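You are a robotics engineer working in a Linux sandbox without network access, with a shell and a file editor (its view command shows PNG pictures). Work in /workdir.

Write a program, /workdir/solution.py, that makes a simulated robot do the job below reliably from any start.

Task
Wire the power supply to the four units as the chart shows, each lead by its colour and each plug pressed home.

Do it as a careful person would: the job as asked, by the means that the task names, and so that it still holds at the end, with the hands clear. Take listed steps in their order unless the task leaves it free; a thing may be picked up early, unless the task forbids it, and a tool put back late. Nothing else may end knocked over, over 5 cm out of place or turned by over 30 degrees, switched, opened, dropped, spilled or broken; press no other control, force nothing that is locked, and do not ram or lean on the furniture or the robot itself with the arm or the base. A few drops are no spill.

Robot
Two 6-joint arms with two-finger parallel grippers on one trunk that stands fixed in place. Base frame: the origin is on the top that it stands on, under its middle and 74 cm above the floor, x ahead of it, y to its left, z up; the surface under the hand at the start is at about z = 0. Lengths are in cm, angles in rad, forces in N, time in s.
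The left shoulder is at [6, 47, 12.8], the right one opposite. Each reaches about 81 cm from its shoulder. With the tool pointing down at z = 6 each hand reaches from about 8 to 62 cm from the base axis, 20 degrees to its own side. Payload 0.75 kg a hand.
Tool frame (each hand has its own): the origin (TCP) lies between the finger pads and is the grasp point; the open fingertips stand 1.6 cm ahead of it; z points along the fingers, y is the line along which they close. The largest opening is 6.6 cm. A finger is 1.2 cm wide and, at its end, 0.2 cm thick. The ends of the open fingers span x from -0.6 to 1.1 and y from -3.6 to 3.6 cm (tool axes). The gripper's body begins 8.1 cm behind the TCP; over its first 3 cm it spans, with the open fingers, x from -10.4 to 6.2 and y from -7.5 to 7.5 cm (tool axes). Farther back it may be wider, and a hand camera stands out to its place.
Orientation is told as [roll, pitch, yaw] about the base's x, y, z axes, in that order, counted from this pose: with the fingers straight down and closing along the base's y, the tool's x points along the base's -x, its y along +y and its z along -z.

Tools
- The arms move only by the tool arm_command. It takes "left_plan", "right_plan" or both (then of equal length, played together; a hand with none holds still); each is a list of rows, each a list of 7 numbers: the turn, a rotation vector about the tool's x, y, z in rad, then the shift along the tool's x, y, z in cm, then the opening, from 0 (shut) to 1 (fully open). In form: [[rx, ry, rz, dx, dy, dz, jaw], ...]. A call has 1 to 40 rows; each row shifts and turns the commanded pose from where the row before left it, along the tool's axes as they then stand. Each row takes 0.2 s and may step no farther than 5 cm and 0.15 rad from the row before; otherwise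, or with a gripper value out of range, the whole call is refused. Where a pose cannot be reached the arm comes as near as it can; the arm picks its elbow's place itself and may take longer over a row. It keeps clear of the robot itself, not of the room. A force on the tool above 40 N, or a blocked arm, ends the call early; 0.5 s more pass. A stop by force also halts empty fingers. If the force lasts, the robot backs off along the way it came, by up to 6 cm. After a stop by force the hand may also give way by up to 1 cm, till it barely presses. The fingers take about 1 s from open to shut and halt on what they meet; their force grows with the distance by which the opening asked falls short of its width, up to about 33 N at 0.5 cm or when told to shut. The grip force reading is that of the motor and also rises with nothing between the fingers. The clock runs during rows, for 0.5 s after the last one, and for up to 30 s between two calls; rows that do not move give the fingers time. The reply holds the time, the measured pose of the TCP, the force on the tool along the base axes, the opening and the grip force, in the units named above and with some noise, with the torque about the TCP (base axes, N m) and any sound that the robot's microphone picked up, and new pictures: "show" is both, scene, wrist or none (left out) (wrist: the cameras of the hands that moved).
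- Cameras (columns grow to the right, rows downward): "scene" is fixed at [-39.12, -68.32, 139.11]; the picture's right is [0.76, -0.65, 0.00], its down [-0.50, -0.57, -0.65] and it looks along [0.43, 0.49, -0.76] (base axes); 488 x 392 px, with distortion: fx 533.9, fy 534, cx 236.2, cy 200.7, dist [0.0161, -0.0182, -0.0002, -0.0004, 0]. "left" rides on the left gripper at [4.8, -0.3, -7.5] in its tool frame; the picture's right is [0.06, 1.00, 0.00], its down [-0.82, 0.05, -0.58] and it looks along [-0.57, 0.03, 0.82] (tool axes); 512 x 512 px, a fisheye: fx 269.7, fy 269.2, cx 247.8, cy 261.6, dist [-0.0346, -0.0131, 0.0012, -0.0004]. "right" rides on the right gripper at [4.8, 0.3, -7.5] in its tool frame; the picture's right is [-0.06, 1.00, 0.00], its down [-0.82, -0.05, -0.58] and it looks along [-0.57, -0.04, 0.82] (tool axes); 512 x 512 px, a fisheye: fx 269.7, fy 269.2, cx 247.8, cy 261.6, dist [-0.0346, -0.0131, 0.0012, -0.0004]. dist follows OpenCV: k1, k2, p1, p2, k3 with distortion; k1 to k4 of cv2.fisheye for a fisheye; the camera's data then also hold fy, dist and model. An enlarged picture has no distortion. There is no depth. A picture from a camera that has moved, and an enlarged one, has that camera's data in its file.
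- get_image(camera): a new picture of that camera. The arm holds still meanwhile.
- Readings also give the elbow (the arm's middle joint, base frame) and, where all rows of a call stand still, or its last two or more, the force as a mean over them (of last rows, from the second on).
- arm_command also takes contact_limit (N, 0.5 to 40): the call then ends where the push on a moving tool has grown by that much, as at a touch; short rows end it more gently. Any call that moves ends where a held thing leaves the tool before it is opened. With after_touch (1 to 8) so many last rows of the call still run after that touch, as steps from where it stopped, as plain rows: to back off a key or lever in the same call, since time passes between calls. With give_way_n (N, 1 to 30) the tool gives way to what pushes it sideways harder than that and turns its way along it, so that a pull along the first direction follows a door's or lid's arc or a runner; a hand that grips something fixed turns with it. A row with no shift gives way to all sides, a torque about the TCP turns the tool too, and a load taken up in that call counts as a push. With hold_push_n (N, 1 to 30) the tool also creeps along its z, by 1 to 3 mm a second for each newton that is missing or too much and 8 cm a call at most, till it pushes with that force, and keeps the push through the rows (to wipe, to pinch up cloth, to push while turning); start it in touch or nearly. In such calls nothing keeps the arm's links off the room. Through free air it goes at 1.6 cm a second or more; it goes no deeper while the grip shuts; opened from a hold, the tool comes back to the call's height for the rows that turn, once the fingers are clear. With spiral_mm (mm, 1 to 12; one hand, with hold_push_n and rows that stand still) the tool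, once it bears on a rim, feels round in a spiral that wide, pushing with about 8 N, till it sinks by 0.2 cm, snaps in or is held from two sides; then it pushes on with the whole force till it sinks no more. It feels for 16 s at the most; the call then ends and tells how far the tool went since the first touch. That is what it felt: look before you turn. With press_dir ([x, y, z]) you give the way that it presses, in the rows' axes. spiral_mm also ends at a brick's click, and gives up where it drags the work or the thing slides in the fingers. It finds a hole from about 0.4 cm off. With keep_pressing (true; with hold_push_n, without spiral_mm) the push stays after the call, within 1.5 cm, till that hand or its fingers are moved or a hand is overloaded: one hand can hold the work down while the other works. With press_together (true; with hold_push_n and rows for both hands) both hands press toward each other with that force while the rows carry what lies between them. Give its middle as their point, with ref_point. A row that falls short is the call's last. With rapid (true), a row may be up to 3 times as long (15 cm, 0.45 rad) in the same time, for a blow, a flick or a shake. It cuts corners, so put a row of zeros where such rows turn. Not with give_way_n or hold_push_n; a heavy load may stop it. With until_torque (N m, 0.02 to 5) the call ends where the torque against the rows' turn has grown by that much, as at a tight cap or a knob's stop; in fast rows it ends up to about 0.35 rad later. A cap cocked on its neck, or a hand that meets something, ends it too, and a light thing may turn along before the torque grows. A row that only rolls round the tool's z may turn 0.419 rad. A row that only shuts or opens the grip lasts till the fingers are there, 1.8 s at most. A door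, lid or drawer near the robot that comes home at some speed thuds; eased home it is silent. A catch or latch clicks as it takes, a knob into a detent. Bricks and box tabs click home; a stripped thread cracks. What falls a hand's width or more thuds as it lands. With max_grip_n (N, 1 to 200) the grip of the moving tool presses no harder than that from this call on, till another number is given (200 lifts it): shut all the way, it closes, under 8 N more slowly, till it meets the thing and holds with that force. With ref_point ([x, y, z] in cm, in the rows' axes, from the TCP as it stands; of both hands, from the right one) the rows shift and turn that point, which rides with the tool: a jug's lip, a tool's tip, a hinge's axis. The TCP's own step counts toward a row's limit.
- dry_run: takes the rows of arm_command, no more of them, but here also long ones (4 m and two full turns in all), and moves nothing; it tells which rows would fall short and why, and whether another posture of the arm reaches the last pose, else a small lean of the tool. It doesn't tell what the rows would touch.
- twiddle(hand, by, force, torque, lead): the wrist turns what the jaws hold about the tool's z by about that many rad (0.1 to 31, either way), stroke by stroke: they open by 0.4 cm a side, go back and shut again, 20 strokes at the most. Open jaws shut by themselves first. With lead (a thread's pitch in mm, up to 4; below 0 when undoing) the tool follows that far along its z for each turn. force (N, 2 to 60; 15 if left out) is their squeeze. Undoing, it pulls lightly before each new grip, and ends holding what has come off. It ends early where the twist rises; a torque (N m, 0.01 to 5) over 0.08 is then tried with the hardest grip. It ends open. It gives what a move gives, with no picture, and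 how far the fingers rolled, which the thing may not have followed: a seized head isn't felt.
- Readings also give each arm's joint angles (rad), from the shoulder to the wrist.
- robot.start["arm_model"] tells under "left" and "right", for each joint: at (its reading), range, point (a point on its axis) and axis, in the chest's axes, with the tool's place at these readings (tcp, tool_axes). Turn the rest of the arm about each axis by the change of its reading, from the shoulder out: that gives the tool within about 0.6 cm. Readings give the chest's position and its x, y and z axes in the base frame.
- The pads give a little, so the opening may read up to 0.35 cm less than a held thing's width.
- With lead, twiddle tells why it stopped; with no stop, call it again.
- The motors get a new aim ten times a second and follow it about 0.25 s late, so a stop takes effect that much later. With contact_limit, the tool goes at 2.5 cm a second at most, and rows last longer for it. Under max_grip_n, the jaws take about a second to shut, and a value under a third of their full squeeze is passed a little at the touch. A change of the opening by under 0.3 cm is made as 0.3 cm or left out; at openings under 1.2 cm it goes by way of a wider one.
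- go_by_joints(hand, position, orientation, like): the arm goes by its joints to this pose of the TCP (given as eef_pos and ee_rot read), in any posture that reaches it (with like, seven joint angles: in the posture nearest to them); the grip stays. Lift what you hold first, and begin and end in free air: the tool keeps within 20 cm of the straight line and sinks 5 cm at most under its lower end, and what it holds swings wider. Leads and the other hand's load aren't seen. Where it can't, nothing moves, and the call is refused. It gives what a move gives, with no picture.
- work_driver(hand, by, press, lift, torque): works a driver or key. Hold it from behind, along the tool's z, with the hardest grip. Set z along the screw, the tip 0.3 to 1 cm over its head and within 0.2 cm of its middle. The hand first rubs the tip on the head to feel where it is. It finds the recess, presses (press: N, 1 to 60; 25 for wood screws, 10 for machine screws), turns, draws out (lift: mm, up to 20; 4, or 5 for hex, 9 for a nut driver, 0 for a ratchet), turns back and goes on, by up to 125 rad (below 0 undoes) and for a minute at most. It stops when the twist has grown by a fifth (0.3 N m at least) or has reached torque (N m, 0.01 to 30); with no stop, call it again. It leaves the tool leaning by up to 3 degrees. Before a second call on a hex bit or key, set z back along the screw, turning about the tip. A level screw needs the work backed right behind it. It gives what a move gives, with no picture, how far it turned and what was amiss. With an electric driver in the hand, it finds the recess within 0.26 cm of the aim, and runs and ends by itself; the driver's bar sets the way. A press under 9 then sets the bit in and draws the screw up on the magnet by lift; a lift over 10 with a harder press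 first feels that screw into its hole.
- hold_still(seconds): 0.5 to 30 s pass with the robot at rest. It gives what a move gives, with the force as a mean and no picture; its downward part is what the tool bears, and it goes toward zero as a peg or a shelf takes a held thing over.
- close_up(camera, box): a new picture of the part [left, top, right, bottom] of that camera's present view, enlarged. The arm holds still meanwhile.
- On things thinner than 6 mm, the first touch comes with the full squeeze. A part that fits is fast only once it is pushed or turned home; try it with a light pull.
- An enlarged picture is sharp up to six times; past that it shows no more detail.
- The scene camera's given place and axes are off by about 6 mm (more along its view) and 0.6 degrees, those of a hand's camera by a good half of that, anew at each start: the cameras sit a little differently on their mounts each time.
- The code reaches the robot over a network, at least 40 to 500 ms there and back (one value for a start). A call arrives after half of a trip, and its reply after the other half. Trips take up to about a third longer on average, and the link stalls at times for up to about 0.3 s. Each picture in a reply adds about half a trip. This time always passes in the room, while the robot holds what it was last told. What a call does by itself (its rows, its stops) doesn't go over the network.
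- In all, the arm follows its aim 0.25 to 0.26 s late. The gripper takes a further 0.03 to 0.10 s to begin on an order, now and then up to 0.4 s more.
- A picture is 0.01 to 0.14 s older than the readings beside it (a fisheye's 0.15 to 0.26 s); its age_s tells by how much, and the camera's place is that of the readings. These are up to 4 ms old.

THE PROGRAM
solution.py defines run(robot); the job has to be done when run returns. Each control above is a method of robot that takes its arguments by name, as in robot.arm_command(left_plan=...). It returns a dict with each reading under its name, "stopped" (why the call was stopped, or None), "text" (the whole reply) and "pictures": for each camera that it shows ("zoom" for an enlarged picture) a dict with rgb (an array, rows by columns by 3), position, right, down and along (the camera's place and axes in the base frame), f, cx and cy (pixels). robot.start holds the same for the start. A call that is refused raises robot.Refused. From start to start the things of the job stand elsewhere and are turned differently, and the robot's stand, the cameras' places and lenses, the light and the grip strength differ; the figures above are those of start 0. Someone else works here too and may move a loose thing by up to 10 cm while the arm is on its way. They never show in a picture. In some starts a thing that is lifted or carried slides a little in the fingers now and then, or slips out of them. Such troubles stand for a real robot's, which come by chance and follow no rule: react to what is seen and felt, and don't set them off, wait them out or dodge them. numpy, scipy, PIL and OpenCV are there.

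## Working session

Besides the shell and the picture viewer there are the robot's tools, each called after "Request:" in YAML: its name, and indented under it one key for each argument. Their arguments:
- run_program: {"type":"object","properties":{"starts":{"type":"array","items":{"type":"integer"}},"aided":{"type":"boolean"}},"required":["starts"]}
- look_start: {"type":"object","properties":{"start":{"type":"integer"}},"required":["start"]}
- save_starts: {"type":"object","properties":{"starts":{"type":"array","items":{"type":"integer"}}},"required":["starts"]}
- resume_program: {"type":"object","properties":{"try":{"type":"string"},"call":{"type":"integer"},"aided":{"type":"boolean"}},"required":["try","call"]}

Start 0 reads:
t: 0.0
left_eef_pos: [35.19, 30.75, 27.98]
left_ee_rot: [0.009, 0.014, -0.002]
left_contact_force: [0.5, 0.0, -0.8]
left_moment: [0.01, -0.06, 0.02]
left_opening: 6.59
left_gripper_force: 0.0
left_joint angles: [0.51, -0.061, 0.0, 1.47, -0.002, 1.749, 0.506]
left_elbow: [9.59, 45.0, 43.1]
right_eef_pos: [28.91, -0.92, 22.72]
right_ee_rot: [-0.016, 0.009, 0.004]
right_contact_force: [-0.3, -2.1, -1.3]
right_moment: [0.03, -0.03, 0.0]
right_opening: 6.59
right_gripper_force: 0.1
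right_joint angles: [1.11, 0.695, 0.0, 0.515, 0.0, 1.951, 1.107]
right_elbow: [16.6, -25.69, 32.1]
chest position: [0.01, -0.01, 12.78]
chest axes: [[1.0, 0.0002, 0.0], [-0.0002, 1.0, 0.0], [0.0, 0.0, 1.0]]
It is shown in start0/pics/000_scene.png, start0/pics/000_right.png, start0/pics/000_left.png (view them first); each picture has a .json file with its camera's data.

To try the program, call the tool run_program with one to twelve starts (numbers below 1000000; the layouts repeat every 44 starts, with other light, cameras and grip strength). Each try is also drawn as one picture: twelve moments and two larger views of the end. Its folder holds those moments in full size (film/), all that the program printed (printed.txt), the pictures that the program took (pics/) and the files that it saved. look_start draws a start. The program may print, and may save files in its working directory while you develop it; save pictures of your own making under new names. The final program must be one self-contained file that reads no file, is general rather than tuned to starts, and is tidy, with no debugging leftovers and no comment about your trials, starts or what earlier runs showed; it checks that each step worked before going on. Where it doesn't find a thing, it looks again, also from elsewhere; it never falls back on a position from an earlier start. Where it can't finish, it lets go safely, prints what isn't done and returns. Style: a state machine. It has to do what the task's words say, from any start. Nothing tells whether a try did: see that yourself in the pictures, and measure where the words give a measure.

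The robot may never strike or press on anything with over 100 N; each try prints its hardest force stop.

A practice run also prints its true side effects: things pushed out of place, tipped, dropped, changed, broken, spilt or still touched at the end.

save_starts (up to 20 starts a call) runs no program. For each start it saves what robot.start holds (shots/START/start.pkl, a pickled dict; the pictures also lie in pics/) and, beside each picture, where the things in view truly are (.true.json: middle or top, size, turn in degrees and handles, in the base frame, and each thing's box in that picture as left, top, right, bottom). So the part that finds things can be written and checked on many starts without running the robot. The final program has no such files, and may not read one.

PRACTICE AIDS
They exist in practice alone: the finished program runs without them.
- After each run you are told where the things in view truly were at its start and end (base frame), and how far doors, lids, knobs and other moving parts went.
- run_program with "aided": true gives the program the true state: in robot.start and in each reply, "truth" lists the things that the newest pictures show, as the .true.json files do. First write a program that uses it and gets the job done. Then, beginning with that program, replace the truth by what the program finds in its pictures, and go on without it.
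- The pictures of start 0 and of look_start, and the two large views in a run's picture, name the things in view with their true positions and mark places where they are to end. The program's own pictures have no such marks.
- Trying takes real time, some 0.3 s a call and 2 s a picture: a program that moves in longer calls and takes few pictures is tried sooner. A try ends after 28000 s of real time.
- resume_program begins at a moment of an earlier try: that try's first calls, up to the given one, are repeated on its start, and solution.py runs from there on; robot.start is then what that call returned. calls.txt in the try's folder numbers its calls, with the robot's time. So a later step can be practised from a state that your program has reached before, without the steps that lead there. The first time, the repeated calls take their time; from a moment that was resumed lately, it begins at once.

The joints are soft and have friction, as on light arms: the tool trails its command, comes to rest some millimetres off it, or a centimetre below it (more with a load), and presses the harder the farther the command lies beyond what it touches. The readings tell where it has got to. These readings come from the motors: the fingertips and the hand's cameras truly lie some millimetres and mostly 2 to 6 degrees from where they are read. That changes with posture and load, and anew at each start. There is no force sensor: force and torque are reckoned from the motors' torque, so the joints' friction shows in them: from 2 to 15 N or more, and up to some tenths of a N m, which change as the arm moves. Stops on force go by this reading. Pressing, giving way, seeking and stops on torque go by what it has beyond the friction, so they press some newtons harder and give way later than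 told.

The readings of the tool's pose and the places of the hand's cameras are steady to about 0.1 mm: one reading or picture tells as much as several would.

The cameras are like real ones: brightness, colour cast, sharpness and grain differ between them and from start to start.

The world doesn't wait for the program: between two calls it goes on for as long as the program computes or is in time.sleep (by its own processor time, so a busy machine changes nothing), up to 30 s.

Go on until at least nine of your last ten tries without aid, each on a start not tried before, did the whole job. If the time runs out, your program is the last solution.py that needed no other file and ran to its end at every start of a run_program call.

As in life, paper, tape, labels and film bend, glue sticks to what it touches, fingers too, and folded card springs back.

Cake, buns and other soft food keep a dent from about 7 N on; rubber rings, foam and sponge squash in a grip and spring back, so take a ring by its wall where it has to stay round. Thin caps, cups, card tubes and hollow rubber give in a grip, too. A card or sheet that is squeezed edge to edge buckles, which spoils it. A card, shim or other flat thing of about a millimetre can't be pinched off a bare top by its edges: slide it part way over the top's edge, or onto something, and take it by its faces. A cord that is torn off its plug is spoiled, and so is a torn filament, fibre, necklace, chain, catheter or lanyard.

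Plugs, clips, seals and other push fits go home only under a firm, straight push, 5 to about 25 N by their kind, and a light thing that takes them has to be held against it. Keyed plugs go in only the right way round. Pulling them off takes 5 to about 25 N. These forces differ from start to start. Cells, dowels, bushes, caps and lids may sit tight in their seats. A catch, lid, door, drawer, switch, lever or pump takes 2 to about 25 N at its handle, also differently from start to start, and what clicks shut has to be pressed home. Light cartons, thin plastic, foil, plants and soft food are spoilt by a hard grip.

```bash
cd /workdir; ls -laR . | head -50; cat start0/pics/*.json; nproc; free -g; python3 -c "import cv2, scipy, numpy; print(cv2.__version__, scipy.__version__, numpy.__version__)"
```

```text
.:
total 16
drwxr-xr-x  4 agent agent 4096 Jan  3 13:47 .
drwxr-xr-x 22 root  root  4096 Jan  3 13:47 ..
drwxr-xr-x  2 agent agent 4096 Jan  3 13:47 pics
drwxr-xr-x  3 agent agent 4096 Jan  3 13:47 start0

./pics:
total 8
drwxr-xr-x 2 agent agent 4096 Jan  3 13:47 .
drwxr-xr-x 4 agent agent 4096 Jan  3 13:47 ..

./start0:
total 12
drwxr-xr-x 3 agent agent 4096 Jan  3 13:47 .
drwxr-xr-x 4 agent agent 4096 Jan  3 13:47 ..
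drwxr-xr-x 2 agent agent 4096 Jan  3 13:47 pics

./start0/pics:
total 1024
drwxr-xr-x 2 agent agent   4096 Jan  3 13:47 .
drwxr-xr-x 3 agent agent   4096 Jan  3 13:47 ..
-rw-r--r-- 1 agent agent    273 Jan  1  1970 000_left.json
-rw-r--r-- 1 agent agent 359066 Jan  1  1970 000_left.png
-rw-r--r-- 1 agent agent    274 Jan  1  1970 000_right.json
-rw-r--r-- 1 agent agent 388188 Jan  1  1970 000_right.png
-rw-r--r-- 1 agent agent    278 Jan  1  1970 000_scene.json
-rw-r--r-- 1 agent agent 277214 Jan  1  1970 000_scene.png
{"position": [30.42, 30.37, 35.66], "right": [-0.0577, 0.9982, 0.0105], "down": [0.8249, 0.0418, 0.5638], "along": [0.5624, 0.0412, -0.8259], "f": 269.7, "cx": 247.8, "cy": 261.6, "fy": 269.2, "dist": [-0.0346, -0.0131, 0.0012, -0.0004], "model": "fisheye", "age_s": 0.206}{"position": [24.21, -0.57, 30.3], "right": [0.0576, 0.9982, -0.0152], "down": [0.8218, -0.0388, 0.5684], "along": [0.5669, -0.0453, -0.8226], "f": 269.7, "cx": 247.8, "cy": 261.6, "fy": 269.2, "dist": [-0.0346, -0.0131, 0.0012, -0.0004], "model": "fisheye", "age_s": 0.181}{"position": [-39.12, -68.32, 139.11], "right": [0.7568, -0.6537, 0.0], "down": [-0.4966, -0.5748, -0.6504], "along": [0.4251, 0.4922, -0.7596], "f": 533.9, "cx": 236.2, "cy": 200.7, "fy": 534.0, "dist": [0.0161, -0.0182, -0.0002, -0.0004, 0], "model": "radial", "age_s": 0.072}2
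               total        used        free      shared  buff/cache   available
Mem:               3           0           3           0           0           3
Swap:              0           0           0
4.12.0 1.16.1 2.3.5
```

View /workdir/start0/pics/000_scene.png

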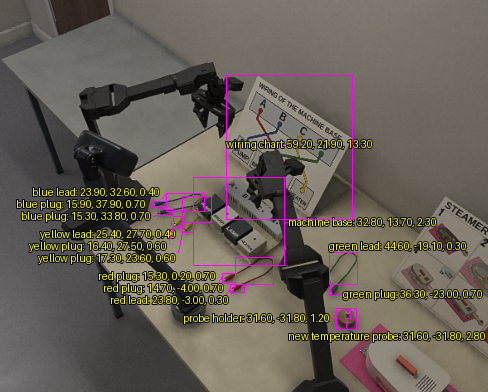

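View /workdir/start0/pics/000_right.png

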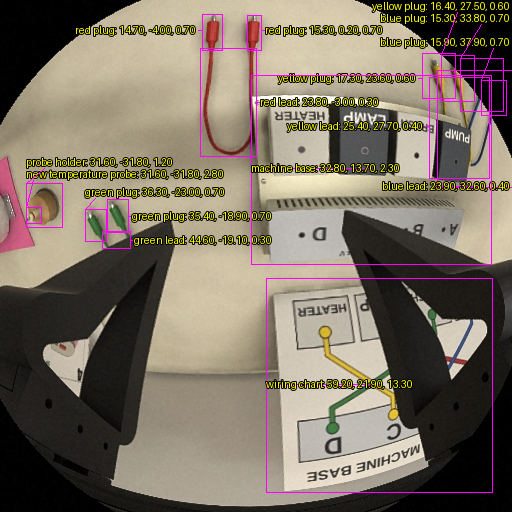

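View /workdir/start0/pics/000_left.png

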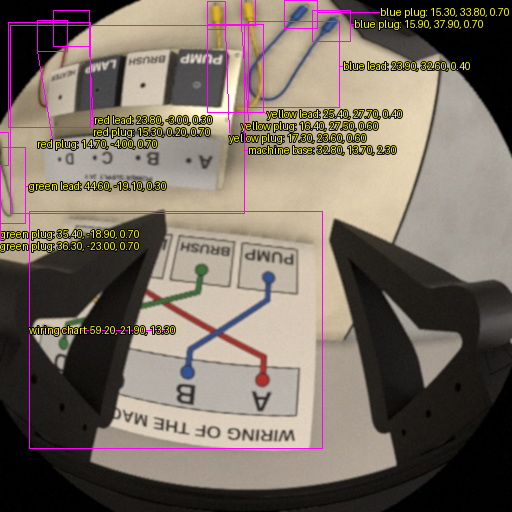

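Request:
save_starts:
  starts: [0,1,2,3,4,5,6,7,8,9,10,11,12,13,14,15,16,17,18,19]

```text
shots/0: start.pkl, pics/000_scene.true.json, pics/000_right.true.json, pics/000_left.true.json
shots/1: start.pkl, pics/000_scene.true.json, pics/000_right.true.json, pics/000_left.true.json
shots/2: start.pkl, pics/000_scene.true.json, pics/000_right.true.json, pics/000_left.true.json
shots/3: start.pkl, pics/000_scene.true.json, pics/000_right.true.json, pics/000_left.true.json
shots/4: start.pkl, pics/000_scene.true.json, pics/000_right.true.json, pics/000_left.true.json
shots/5: start.pkl, pics/000_scene.true.json, pics/000_right.true.json, pics/000_left.true.json
shots/6: start.pkl, pics/000_scene.true.json, pics/000_right.true.json, pics/000_left.true.json
shots/7: start.pkl, pics/000_scene.true.json, pics/000_right.true.json, pics/000_left.true.json
shots/8: start.pkl, pics/000_scene.true.json, pics/000_right.true.json, pics/000_left.true.json
shots/9: start.pkl, pics/000_scene.true.json, pics/000_right.true.json, pics/000_left.true.json
shots/10: start.pkl, pics/000_scene.true.json, pics/000_right.true.json, pics/000_left.true.json
shots/11: start.pkl, pics/000_scene.true.json, pics/000_right.true.json, pics/000_left.true.json
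shots/12: start.pkl, pics/000_scene.true.json, pics/000_right.true.json, pics/000_left.true.json
shots/13: start.pkl, pics/000_scene.true.json, pics/000_right.true.json, pics/000_left.true.json
shots/14: start.pkl, pics/000_scene.true.json, pics/000_right.true.json, pics/000_left.true.json
shots/15: start.pkl, pics/000_scene.true.json, pics/000_right.true.json, pics/000_left.true.json
shots/16: start.pkl, pics/000_scene.true.json, pics/000_right.true.json, pics/000_left.true.json
shots/17: start.pkl, pics/000_scene.true.json, pics/000_right.true.json, pics/000_left.true.json
shots/18: start.pkl, pics/000_scene.true.json, pics/000_right.true.json, pics/000_left.true.json
shots/19: start.pkl, pics/000_scene.true.json, pics/000_right.true.json, pics/000_left.true.json
```

```bash
cd /workdir; ls -R shots/0; for c in scene right left; do python3 -m json.tool --compact shots/0/pics/000_$c.true.json; echo; done; python3 -c "
import pickle
s=pickle.load(open('shots/0/start.pkl','rb'))
for k,v in s.items():
    if k=='pictures':
        for c,p in v.items(): print(c,{a:(b.shape if a=='rgb' else b) for a,b in p.items()})
    else: print(k,':',v)
"; pip list 2>/dev/null
```

```text
shots/0:
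pics
start.pkl

shots/0/pics:
000_left.json
000_left.png
000_left.true.json
000_right.json
000_right.png
000_right.true.json
000_scene.json
000_scene.png
000_scene.true.json
{"time_s":0.0,"things":[{"name":"red lead","centre":[23.8,-3.0,0.3],"corners":[[16.9,-4.3,0.7],[28.8,-4.8,0.2],[29.1,-1.9,0.2],[17.5,-0.1,0.7]],"top_z":0.7,"box":[235,257,273,284]},{"name":"red plug","centre":[15.3,0.2,0.7],"size":[1.3,1.3,4.6],"yaw":83.0,"tilt":90,"foot_top_z":[0.0,1.3],"box":[222,273,235,282]},{"name":"red plug","centre":[14.7,-4.0,0.7],"size":[1.3,1.3,4.6],"yaw":83.0,"tilt":90,"foot_top_z":[0.0,1.3],"box":[230,284,244,292]},{"name":"blue lead","centre":[23.9,32.6,0.4],"corners":[[17.3,32.9,0.7],[28.0,29.4,0.4],[29.1,32.4,0.2],[18.0,37.1,0.7]],"top_z":0.7,"box":[166,193,204,211]},{"name":"blue plug","centre":[15.9,37.9,0.7],"size":[1.3,1.3,4.6],"yaw":68.0,"tilt":90,"foot_top_z":[0.0,1.3],"box":[152,201,166,206]},{"name":"blue plug","centre":[15.3,33.8,0.7],"size":[1.3,1.3,4.6],"yaw":67.0,"tilt":89,"foot_top_z":[-0.1,1.4],"box":[157,209,172,215]},{"name":"yellow lead","centre":[25.4,27.7,0.4],"corners":[[18.5,28.1,0.6],[19.5,24.0,0.6],[31.0,27.8,0.4],[30.2,30.2,0.6]],"top_z":0.7,"box":[182,196,211,222]},{"name":"yellow plug","centre":[16.4,27.5,0.6],"size":[1.3,1.3,4.6],"yaw":105.0,"tilt":90,"foot_top_z":[-0.1,1.4],"box":[173,216,183,226]},{"name":"yellow plug","centre":[17.3,23.6,0.6],"size":[1.3,1.3,4.6],"yaw":103.0,"tilt":90,"foot_top_z":[-0.1,1.4],"box":[182,222,193,232]},{"name":"green lead","centre":[44.6,-19.1,0.3],"corners":[[37.6,-18.5,0.7],[38.4,-22.6,0.7],[50.3,-19.4,0.2],[49.6,-16.7,0.2]],"top_z":0.7,"box":[329,252,357,284]},{"name":"green plug","centre":[35.4,-18.9,0.7],"size":[1.3,1.3,4.6],"yaw":102.0,"tilt":90,"foot_top_z":[0.0,1.3]},{"name":"green plug","centre":[36.3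,-23.0,0.7],"size":[1.3,1.3,4.6],"yaw":102.0,"tilt":90,"foot_top_z":[0.0,1.3],"box":[330,284,339,295]},{"name":"machine base","centre":[32.8,13.7,2.3],"size":[28.4,19.6,4.6],"yaw":-90.0,"tilt":0,"foot_top_z":[0.0,4.6],"box":[193,177,284,265]},{"name":"wiring chart","centre":[59.2,21.9,13.3],"size":[42.0,19.3,26.5],"yaw":-89.0,"tilt":0,"foot_top_z":[0.0,26.5],"box":[226,75,352,219]},{"name":"new temperature probe","centre":[31.6,-31.8,2.8],"size":[1.2,1.2,4.7],"yaw":-90.0,"tilt":0,"foot_top_z":[0.4,5.1],"box":[345,310,350,318]},{"name":"probe holder","centre":[31.6,-31.8,1.2],"size":[5.4,5.4,2.4],"yaw":-90.0,"tilt":0,"foot_top_z":[0.0,2.4],"box":[336,308,356,329]}]}

{"time_s":0.0,"things":[{"name":"red lead","centre":[23.8,-3.0,0.3],"corners":[[16.9,-4.3,0.7],[28.8,-4.8,0.2],[29.1,-1.9,0.2],[17.5,-0.1,0.7]],"top_z":0.7,"box":[200,48,256,156]},{"name":"red plug","centre":[15.3,0.2,0.7],"size":[1.3,1.3,4.6],"yaw":83.0,"tilt":90,"foot_top_z":[0.0,1.3],"box":[247,15,261,50]},{"name":"red plug","centre":[14.7,-4.0,0.7],"size":[1.3,1.3,4.6],"yaw":83.0,"tilt":90,"foot_top_z":[0.0,1.3],"box":[202,14,222,50]},{"name":"blue lead","centre":[23.9,32.6,0.4],"corners":[[17.3,32.9,0.7],[28.0,29.4,0.4],[29.1,32.4,0.2],[18.0,37.1,0.7]],"top_z":0.7,"box":[437,70,520,187]},{"name":"blue plug","centre":[15.9,37.9,0.7],"size":[1.3,1.3,4.6],"yaw":68.0,"tilt":90,"foot_top_z":[0.0,1.3],"box":[481,80,506,115]},{"name":"blue plug","centre":[15.3,33.8,0.7],"size":[1.3,1.3,4.6],"yaw":67.0,"tilt":89,"foot_top_z":[-0.1,1.4],"box":[460,58,503,111]},{"name":"yellow lead","centre":[25.4,27.7,0.4],"corners":[[18.5,28.1,0.6],[19.5,24.0,0.6],[31.0,27.8,0.4],[30.2,30.2,0.6]],"top_z":0.7,"box":[429,77,489,178]},{"name":"yellow plug","centre":[16.4,27.5,0.6],"size":[1.3,1.3,4.6],"yaw":105.0,"tilt":90,"foot_top_z":[-0.1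,1.4],"box":[441,55,474,101]},{"name":"yellow plug","centre":[17.3,23.6,0.6],"size":[1.3,1.3,4.6],"yaw":103.0,"tilt":90,"foot_top_z":[-0.1,1.4],"box":[422,53,455,98]},{"name":"green lead","centre":[44.6,-19.1,0.3],"corners":[[37.6,-18.5,0.7],[38.4,-22.6,0.7],[50.3,-19.4,0.2],[49.6,-16.7,0.2]],"top_z":0.7,"box":[102,231,130,248]},{"name":"green plug","centre":[35.4,-18.9,0.7],"size":[1.3,1.3,4.6],"yaw":102.0,"tilt":90,"foot_top_z":[0.0,1.3],"box":[107,199,128,232]},{"name":"green plug","centre":[36.3,-23.0,0.7],"size":[1.3,1.3,4.6],"yaw":102.0,"tilt":90,"foot_top_z":[0.0,1.3],"box":[85,209,106,241]},{"name":"machine base","centre":[32.8,13.7,2.3],"size":[28.4,19.6,4.6],"yaw":-90.0,"tilt":0,"foot_top_z":[0.0,4.6],"box":[251,75,491,264]},{"name":"wiring chart","centre":[59.2,21.9,13.3],"size":[42.0,19.3,26.5],"yaw":-89.0,"tilt":0,"foot_top_z":[0.0,26.5],"box":[266,278,492,492]},{"name":"new temperature probe","centre":[31.6,-31.8,2.8],"size":[1.2,1.2,4.7],"yaw":-90.0,"tilt":0,"foot_top_z":[0.4,5.1],"box":[26,207,41,223]},{"name":"probe holder","centre":[31.6,-31.8,1.2],"size":[5.4,5.4,2.4],"yaw":-90.0,"tilt":0,"foot_top_z":[0.0,2.4],"box":[26,183,62,227]}]}

{"time_s":0.0,"things":[{"name":"red lead","centre":[23.8,-3.0,0.3],"corners":[[16.9,-4.3,0.7],[28.8,-4.8,0.2],[29.1,-1.9,0.2],[17.5,-0.1,0.7]],"top_z":0.7,"box":[8,22,90,127]},{"name":"red plug","centre":[15.3,0.2,0.7],"size":[1.3,1.3,4.6],"yaw":83.0,"tilt":90,"foot_top_z":[0.0,1.3],"box":[53,10,89,46]},{"name":"red plug","centre":[14.7,-4.0,0.7],"size":[1.3,1.3,4.6],"yaw":83.0,"tilt":90,"foot_top_z":[0.0,1.3],"box":[37,20,67,51]},{"name":"blue lead","centre":[23.9,32.6,0.4],"corners":[[17.3,32.9,0.7],[28.0,29.4,0.4],[29.1,32.4,0.2],[18.0,37.1,0.7]],"top_z":0.7,"box":[248,21,339,107]},{"name":"blue plug","centre":[15.9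,37.9,0.7],"size":[1.3,1.3,4.6],"yaw":68.0,"tilt":90,"foot_top_z":[0.0,1.3],"box":[312,10,350,41]},{"name":"blue plug","centre":[15.3,33.8,0.7],"size":[1.3,1.3,4.6],"yaw":67.0,"tilt":89,"foot_top_z":[-0.1,1.4],"box":[284,0,317,28]},{"name":"yellow lead","centre":[25.4,27.7,0.4],"corners":[[18.5,28.1,0.6],[19.5,24.0,0.6],[31.0,27.8,0.4],[30.2,30.2,0.6]],"top_z":0.7,"box":[207,24,263,112]},{"name":"yellow plug","centre":[16.4,27.5,0.6],"size":[1.3,1.3,4.6],"yaw":105.0,"tilt":90,"foot_top_z":[-0.1,1.4],"box":[241,-2,255,25]},{"name":"yellow plug","centre":[17.3,23.6,0.6],"size":[1.3,1.3,4.6],"yaw":103.0,"tilt":90,"foot_top_z":[-0.1,1.4],"box":[207,1,225,29]},{"name":"green lead","centre":[44.6,-19.1,0.3],"corners":[[37.6,-18.5,0.7],[38.4,-22.6,0.7],[50.3,-19.4,0.2],[49.6,-16.7,0.2]],"top_z":0.7,"box":[-20,147,25,223]},{"name":"green plug","centre":[35.4,-18.9,0.7],"size":[1.3,1.3,4.6],"yaw":102.0,"tilt":90,"foot_top_z":[0.0,1.3],"box":[-12,132,8,165]},{"name":"green plug","centre":[36.3,-23.0,0.7],"size":[1.3,1.3,4.6],"yaw":102.0,"tilt":90,"foot_top_z":[0.0,1.3],"box":[-20,138,-1,171]},{"name":"machine base","centre":[32.8,13.7,2.3],"size":[28.4,19.6,4.6],"yaw":-90.0,"tilt":0,"foot_top_z":[0.0,4.6],"box":[10,25,244,213]},{"name":"wiring chart","centre":[59.2,21.9,13.3],"size":[42.0,19.3,26.5],"yaw":-89.0,"tilt":0,"foot_top_z":[0.0,26.5],"box":[29,211,322,448]},{"name":"new temperature probe","centre":[31.6,-31.8,2.8],"size":[1.2,1.2,4.7],"yaw":-90.0,"tilt":0,"foot_top_z":[0.4,5.1]},{"name":"probe holder","centre":[31.6,-31.8,1.2],"size":[5.4,5.4,2.4],"yaw":-90.0,"tilt":0,"foot_top_z":[0.0,2.4]}]}

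stopped : None
text : t: 0.0
left_eef_pos: [35.19, 30.75, 27.98]
left_ee_rot: [0.009, 0.014, -0.002]
left_contact_force: [0.5, 0.0, -0.8]
left_moment: [0.01, -0.06, 0.02]
left_opening: 6.59
left_gripper_force: 0.0
left_joint angles: [0.51, -0.061, 0.0, 1.47, -0.002, 1.749, 0.506]
left_elbow: [9.59, 45.0, 43.1]
right_eef_pos: [28.91, -0.92, 22.72]
right_ee_rot: [-0.016, 0.009, 0.004]
right_contact_force: [-0.3, -2.1, -1.3]
right_moment: [0.03, -0.03, 0.0]
right_opening: 6.59
right_gripper_force: 0.1
right_joint angles: [1.11, 0.695, 0.0, 0.515, 0.0, 1.951, 1.107]
right_elbow: [16.6, -25.69, 32.1]
chest position: [0.01, -0.01, 12.78]
chest axes: [[1.0, 0.0002, 0.0], [-0.0002, 1.0, 0.0], [0.0, 0.0, 1.0]]
t : 0.0
left_eef_pos : [35.19, 30.75, 27.98]
left_ee_rot : [0.009, 0.014, -0.002]
left_contact_force : [0.5, 0.0, -0.8]
left_moment : [0.01, -0.06, 0.02]
left_opening : 6.59
left_gripper_force : 0.0
left_joint angles : [0.51, -0.061, 0.0, 1.47, -0.002, 1.749, 0.506]
left_elbow : [9.59, 45.0, 43.1]
right_eef_pos : [28.91, -0.92, 22.72]
right_ee_rot : [-0.016, 0.009, 0.004]
right_contact_force : [-0.3, -2.1, -1.3]
right_moment : [0.03, -0.03, 0.0]
right_opening : 6.59
right_gripper_force : 0.1
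right_joint angles : [1.11, 0.695, 0.0, 0.515, 0.0, 1.951, 1.107]
right_elbow : [16.6, -25.69, 32.1]
chest position : [0.01, -0.01, 12.78]
chest axes : [[1.0, 0.0002, 0.0], [-0.0002, 1.0, 0.0], [0.0, 0.0, 1.0]]
scene {'position': array([-39.12, -68.32, 139.11]), 'right': array([ 0.7568, -0.6537,  0.    ]), 'down': array([-0.4966, -0.5748, -0.6504]), 'along': array([ 0.4251,  0.4922, -0.7596]), 'f': 533.9, 'cx': 236.2, 'cy': 200.7, 'fy': 534.0, 'dist': array([ 0.0161, -0.0182, -0.0002, -0.0004,  0.    ]), 'model': 'radial', 'age_s': 0.072, 'rgb': (392, 488, 3)}
right {'position': array([24.21, -0.57, 30.3 ]), 'right': array([ 0.0576,  0.9982, -0.0152]), 'down': array([ 0.8218, -0.0388,  0.5684]), 'along': array([ 0.5669, -0.0453, -0.8226]), 'f': 269.7, 'cx': 247.8, 'cy': 261.6, 'fy': 269.2, 'dist': array([-0.0346, -0.0131,  0.0012, -0.0004]), 'model': 'fisheye', 'age_s': 0.181, 'rgb': (512, 512, 3)}
left {'position': array([30.42, 30.37, 35.66]), 'right': array([-0.0577,  0.9982,  0.0105]), 'down': array([0.8249, 0.0418, 0.5638]), 'along': array([ 0.5624,  0.0412, -0.8259]), 'f': 269.7, 'cx': 247.8, 'cy': 261.6, 'fy': 269.2, 'dist': array([-0.0346, -0.0131,  0.0012, -0.0004]), 'model': 'fisheye', 'age_s': 0.206, 'rgb': (512, 512, 3)}
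arm_model : {'left': {'at': [0.50894, -0.06074, 0.0, 1.46922, -0.00087, 1.74969, 0.50667], 'range': [[-3.05433, 3.05433], [-1.81514, 1.22173], [0.0, 0.0], [0.03491, 3.10669], [-3.05433, 3.05433], [-1.8326, 2.19911], [-3.05433, 3.05433]], 'point': [[6.0, 47.0, -4.8], [6.0, 47.0, 0.0], [6.0, 47.0, 0.0], [9.6, 44.99, 30.31], [26.83, 35.37, 33.54], [35.45, 30.56, 35.16], [35.3, 30.66, 24.69]], 'axis': [[0.0, 0.0, -1.0], [0.4873, 0.8732, 0.0], [0.0, 0.0, 0.0], [0.4873, 0.8732, 0.0], [-0.8617, 0.4809, -0.1616], [0.4872, 0.8733, 0.0009], [0.014, -0.0089, 0.9999]], 'slides': [False, False, False, False, False, False, False], 'tcp': [35.18, 30.74, 15.19], 'tool_axes': [[-0.9999, 0.0014, 0.0132], [0.0015, 1.0, 0.0088], [-0.0132, 0.0089, -0.9999]]}, 'right': {'at': [1.10933, 0.69377, 0.0, 0.5147, 0.00052, 1.95163, 1.10619], 'range': [[-3.05433, 3.05433], [-1.81514, 1.22173], [0.0, 0.0], [0.03491, 3.10669], [-3.05433, 3.05433], [-1.8326, 2.19911], [-3.05433, 3.05433]], 'point': [[6.0, -47.0, -4.8], [6.0, -47.0, 0.0], [6.0, -47.0, 0.0], [16.58, -25.72, 19.26], [24.9, -8.98, 26.35], [29.07, -0.61, 29.9], [28.98, -0.77, 19.42]], 'axis': [[0.0, 0.0, 1.0], [-0.8954, 0.4452, 0.0], [0.0, 0.0, 0.0], [-0.8954, 0.4452, 0.0], [0.4163, 0.8373, 0.3545], [-0.8955, 0.445, 0.0006], [-0.0087, -0.0162, -0.9998]], 'slides': [False, False, False, False, False, False, False], 'tcp': [28.9, -0.93, 9.93], 'tool_axes': [[-1.0, -0.0026, 0.0079], [-0.0027, 0.9999, -0.0162], [-0.0079, -0.0162, -0.9998]]}}
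```

```bash
cd /workdir; mkdir -p tmp; cat > mont.py <<'E'
import sys, cv2, numpy as np
def mont(ims, cols, size=None):
    ims=[cv2.imread(i) if isinstance(i,str) else i for i in ims]
    if size: ims=[cv2.resize(i,size,interpolation=cv2.INTER_AREA if i.shape[1]>size[0] else cv2.INTER_CUBIC) for i in ims]
    h=max(i.shape[0] for i in ims); w=max(i.shape[1] for i in ims)
    rows=(len(ims)+cols-1)//cols
    o=np.zeros((rows*h,cols*w,3),np.uint8)
    for k,i in enumerate(ims):
        if i.ndim==2: i=cv2.cvtColor(i,cv2.COLOR_GRAY2BGR)
        o[k//cols*h:k//cols*h+i.shape[0],k%cols*w:k%cols*w+i.shape[1]]=i
    return o
if __name__=='__main__':
    cv2.imwrite(sys.argv[1],mont(sys.argv[3:],int(sys.argv[2])))
E
python3 mont.py tmp/a.png 4 shots/{0,1,2,3,4,5,6,7,8,9,10,11}/pics/000_scene.png; python3 mont.py tmp/b.png 4 shots/{0,1,2,3,4,5}/pics/000_{left,right}.png
```

```text
(no output)
```

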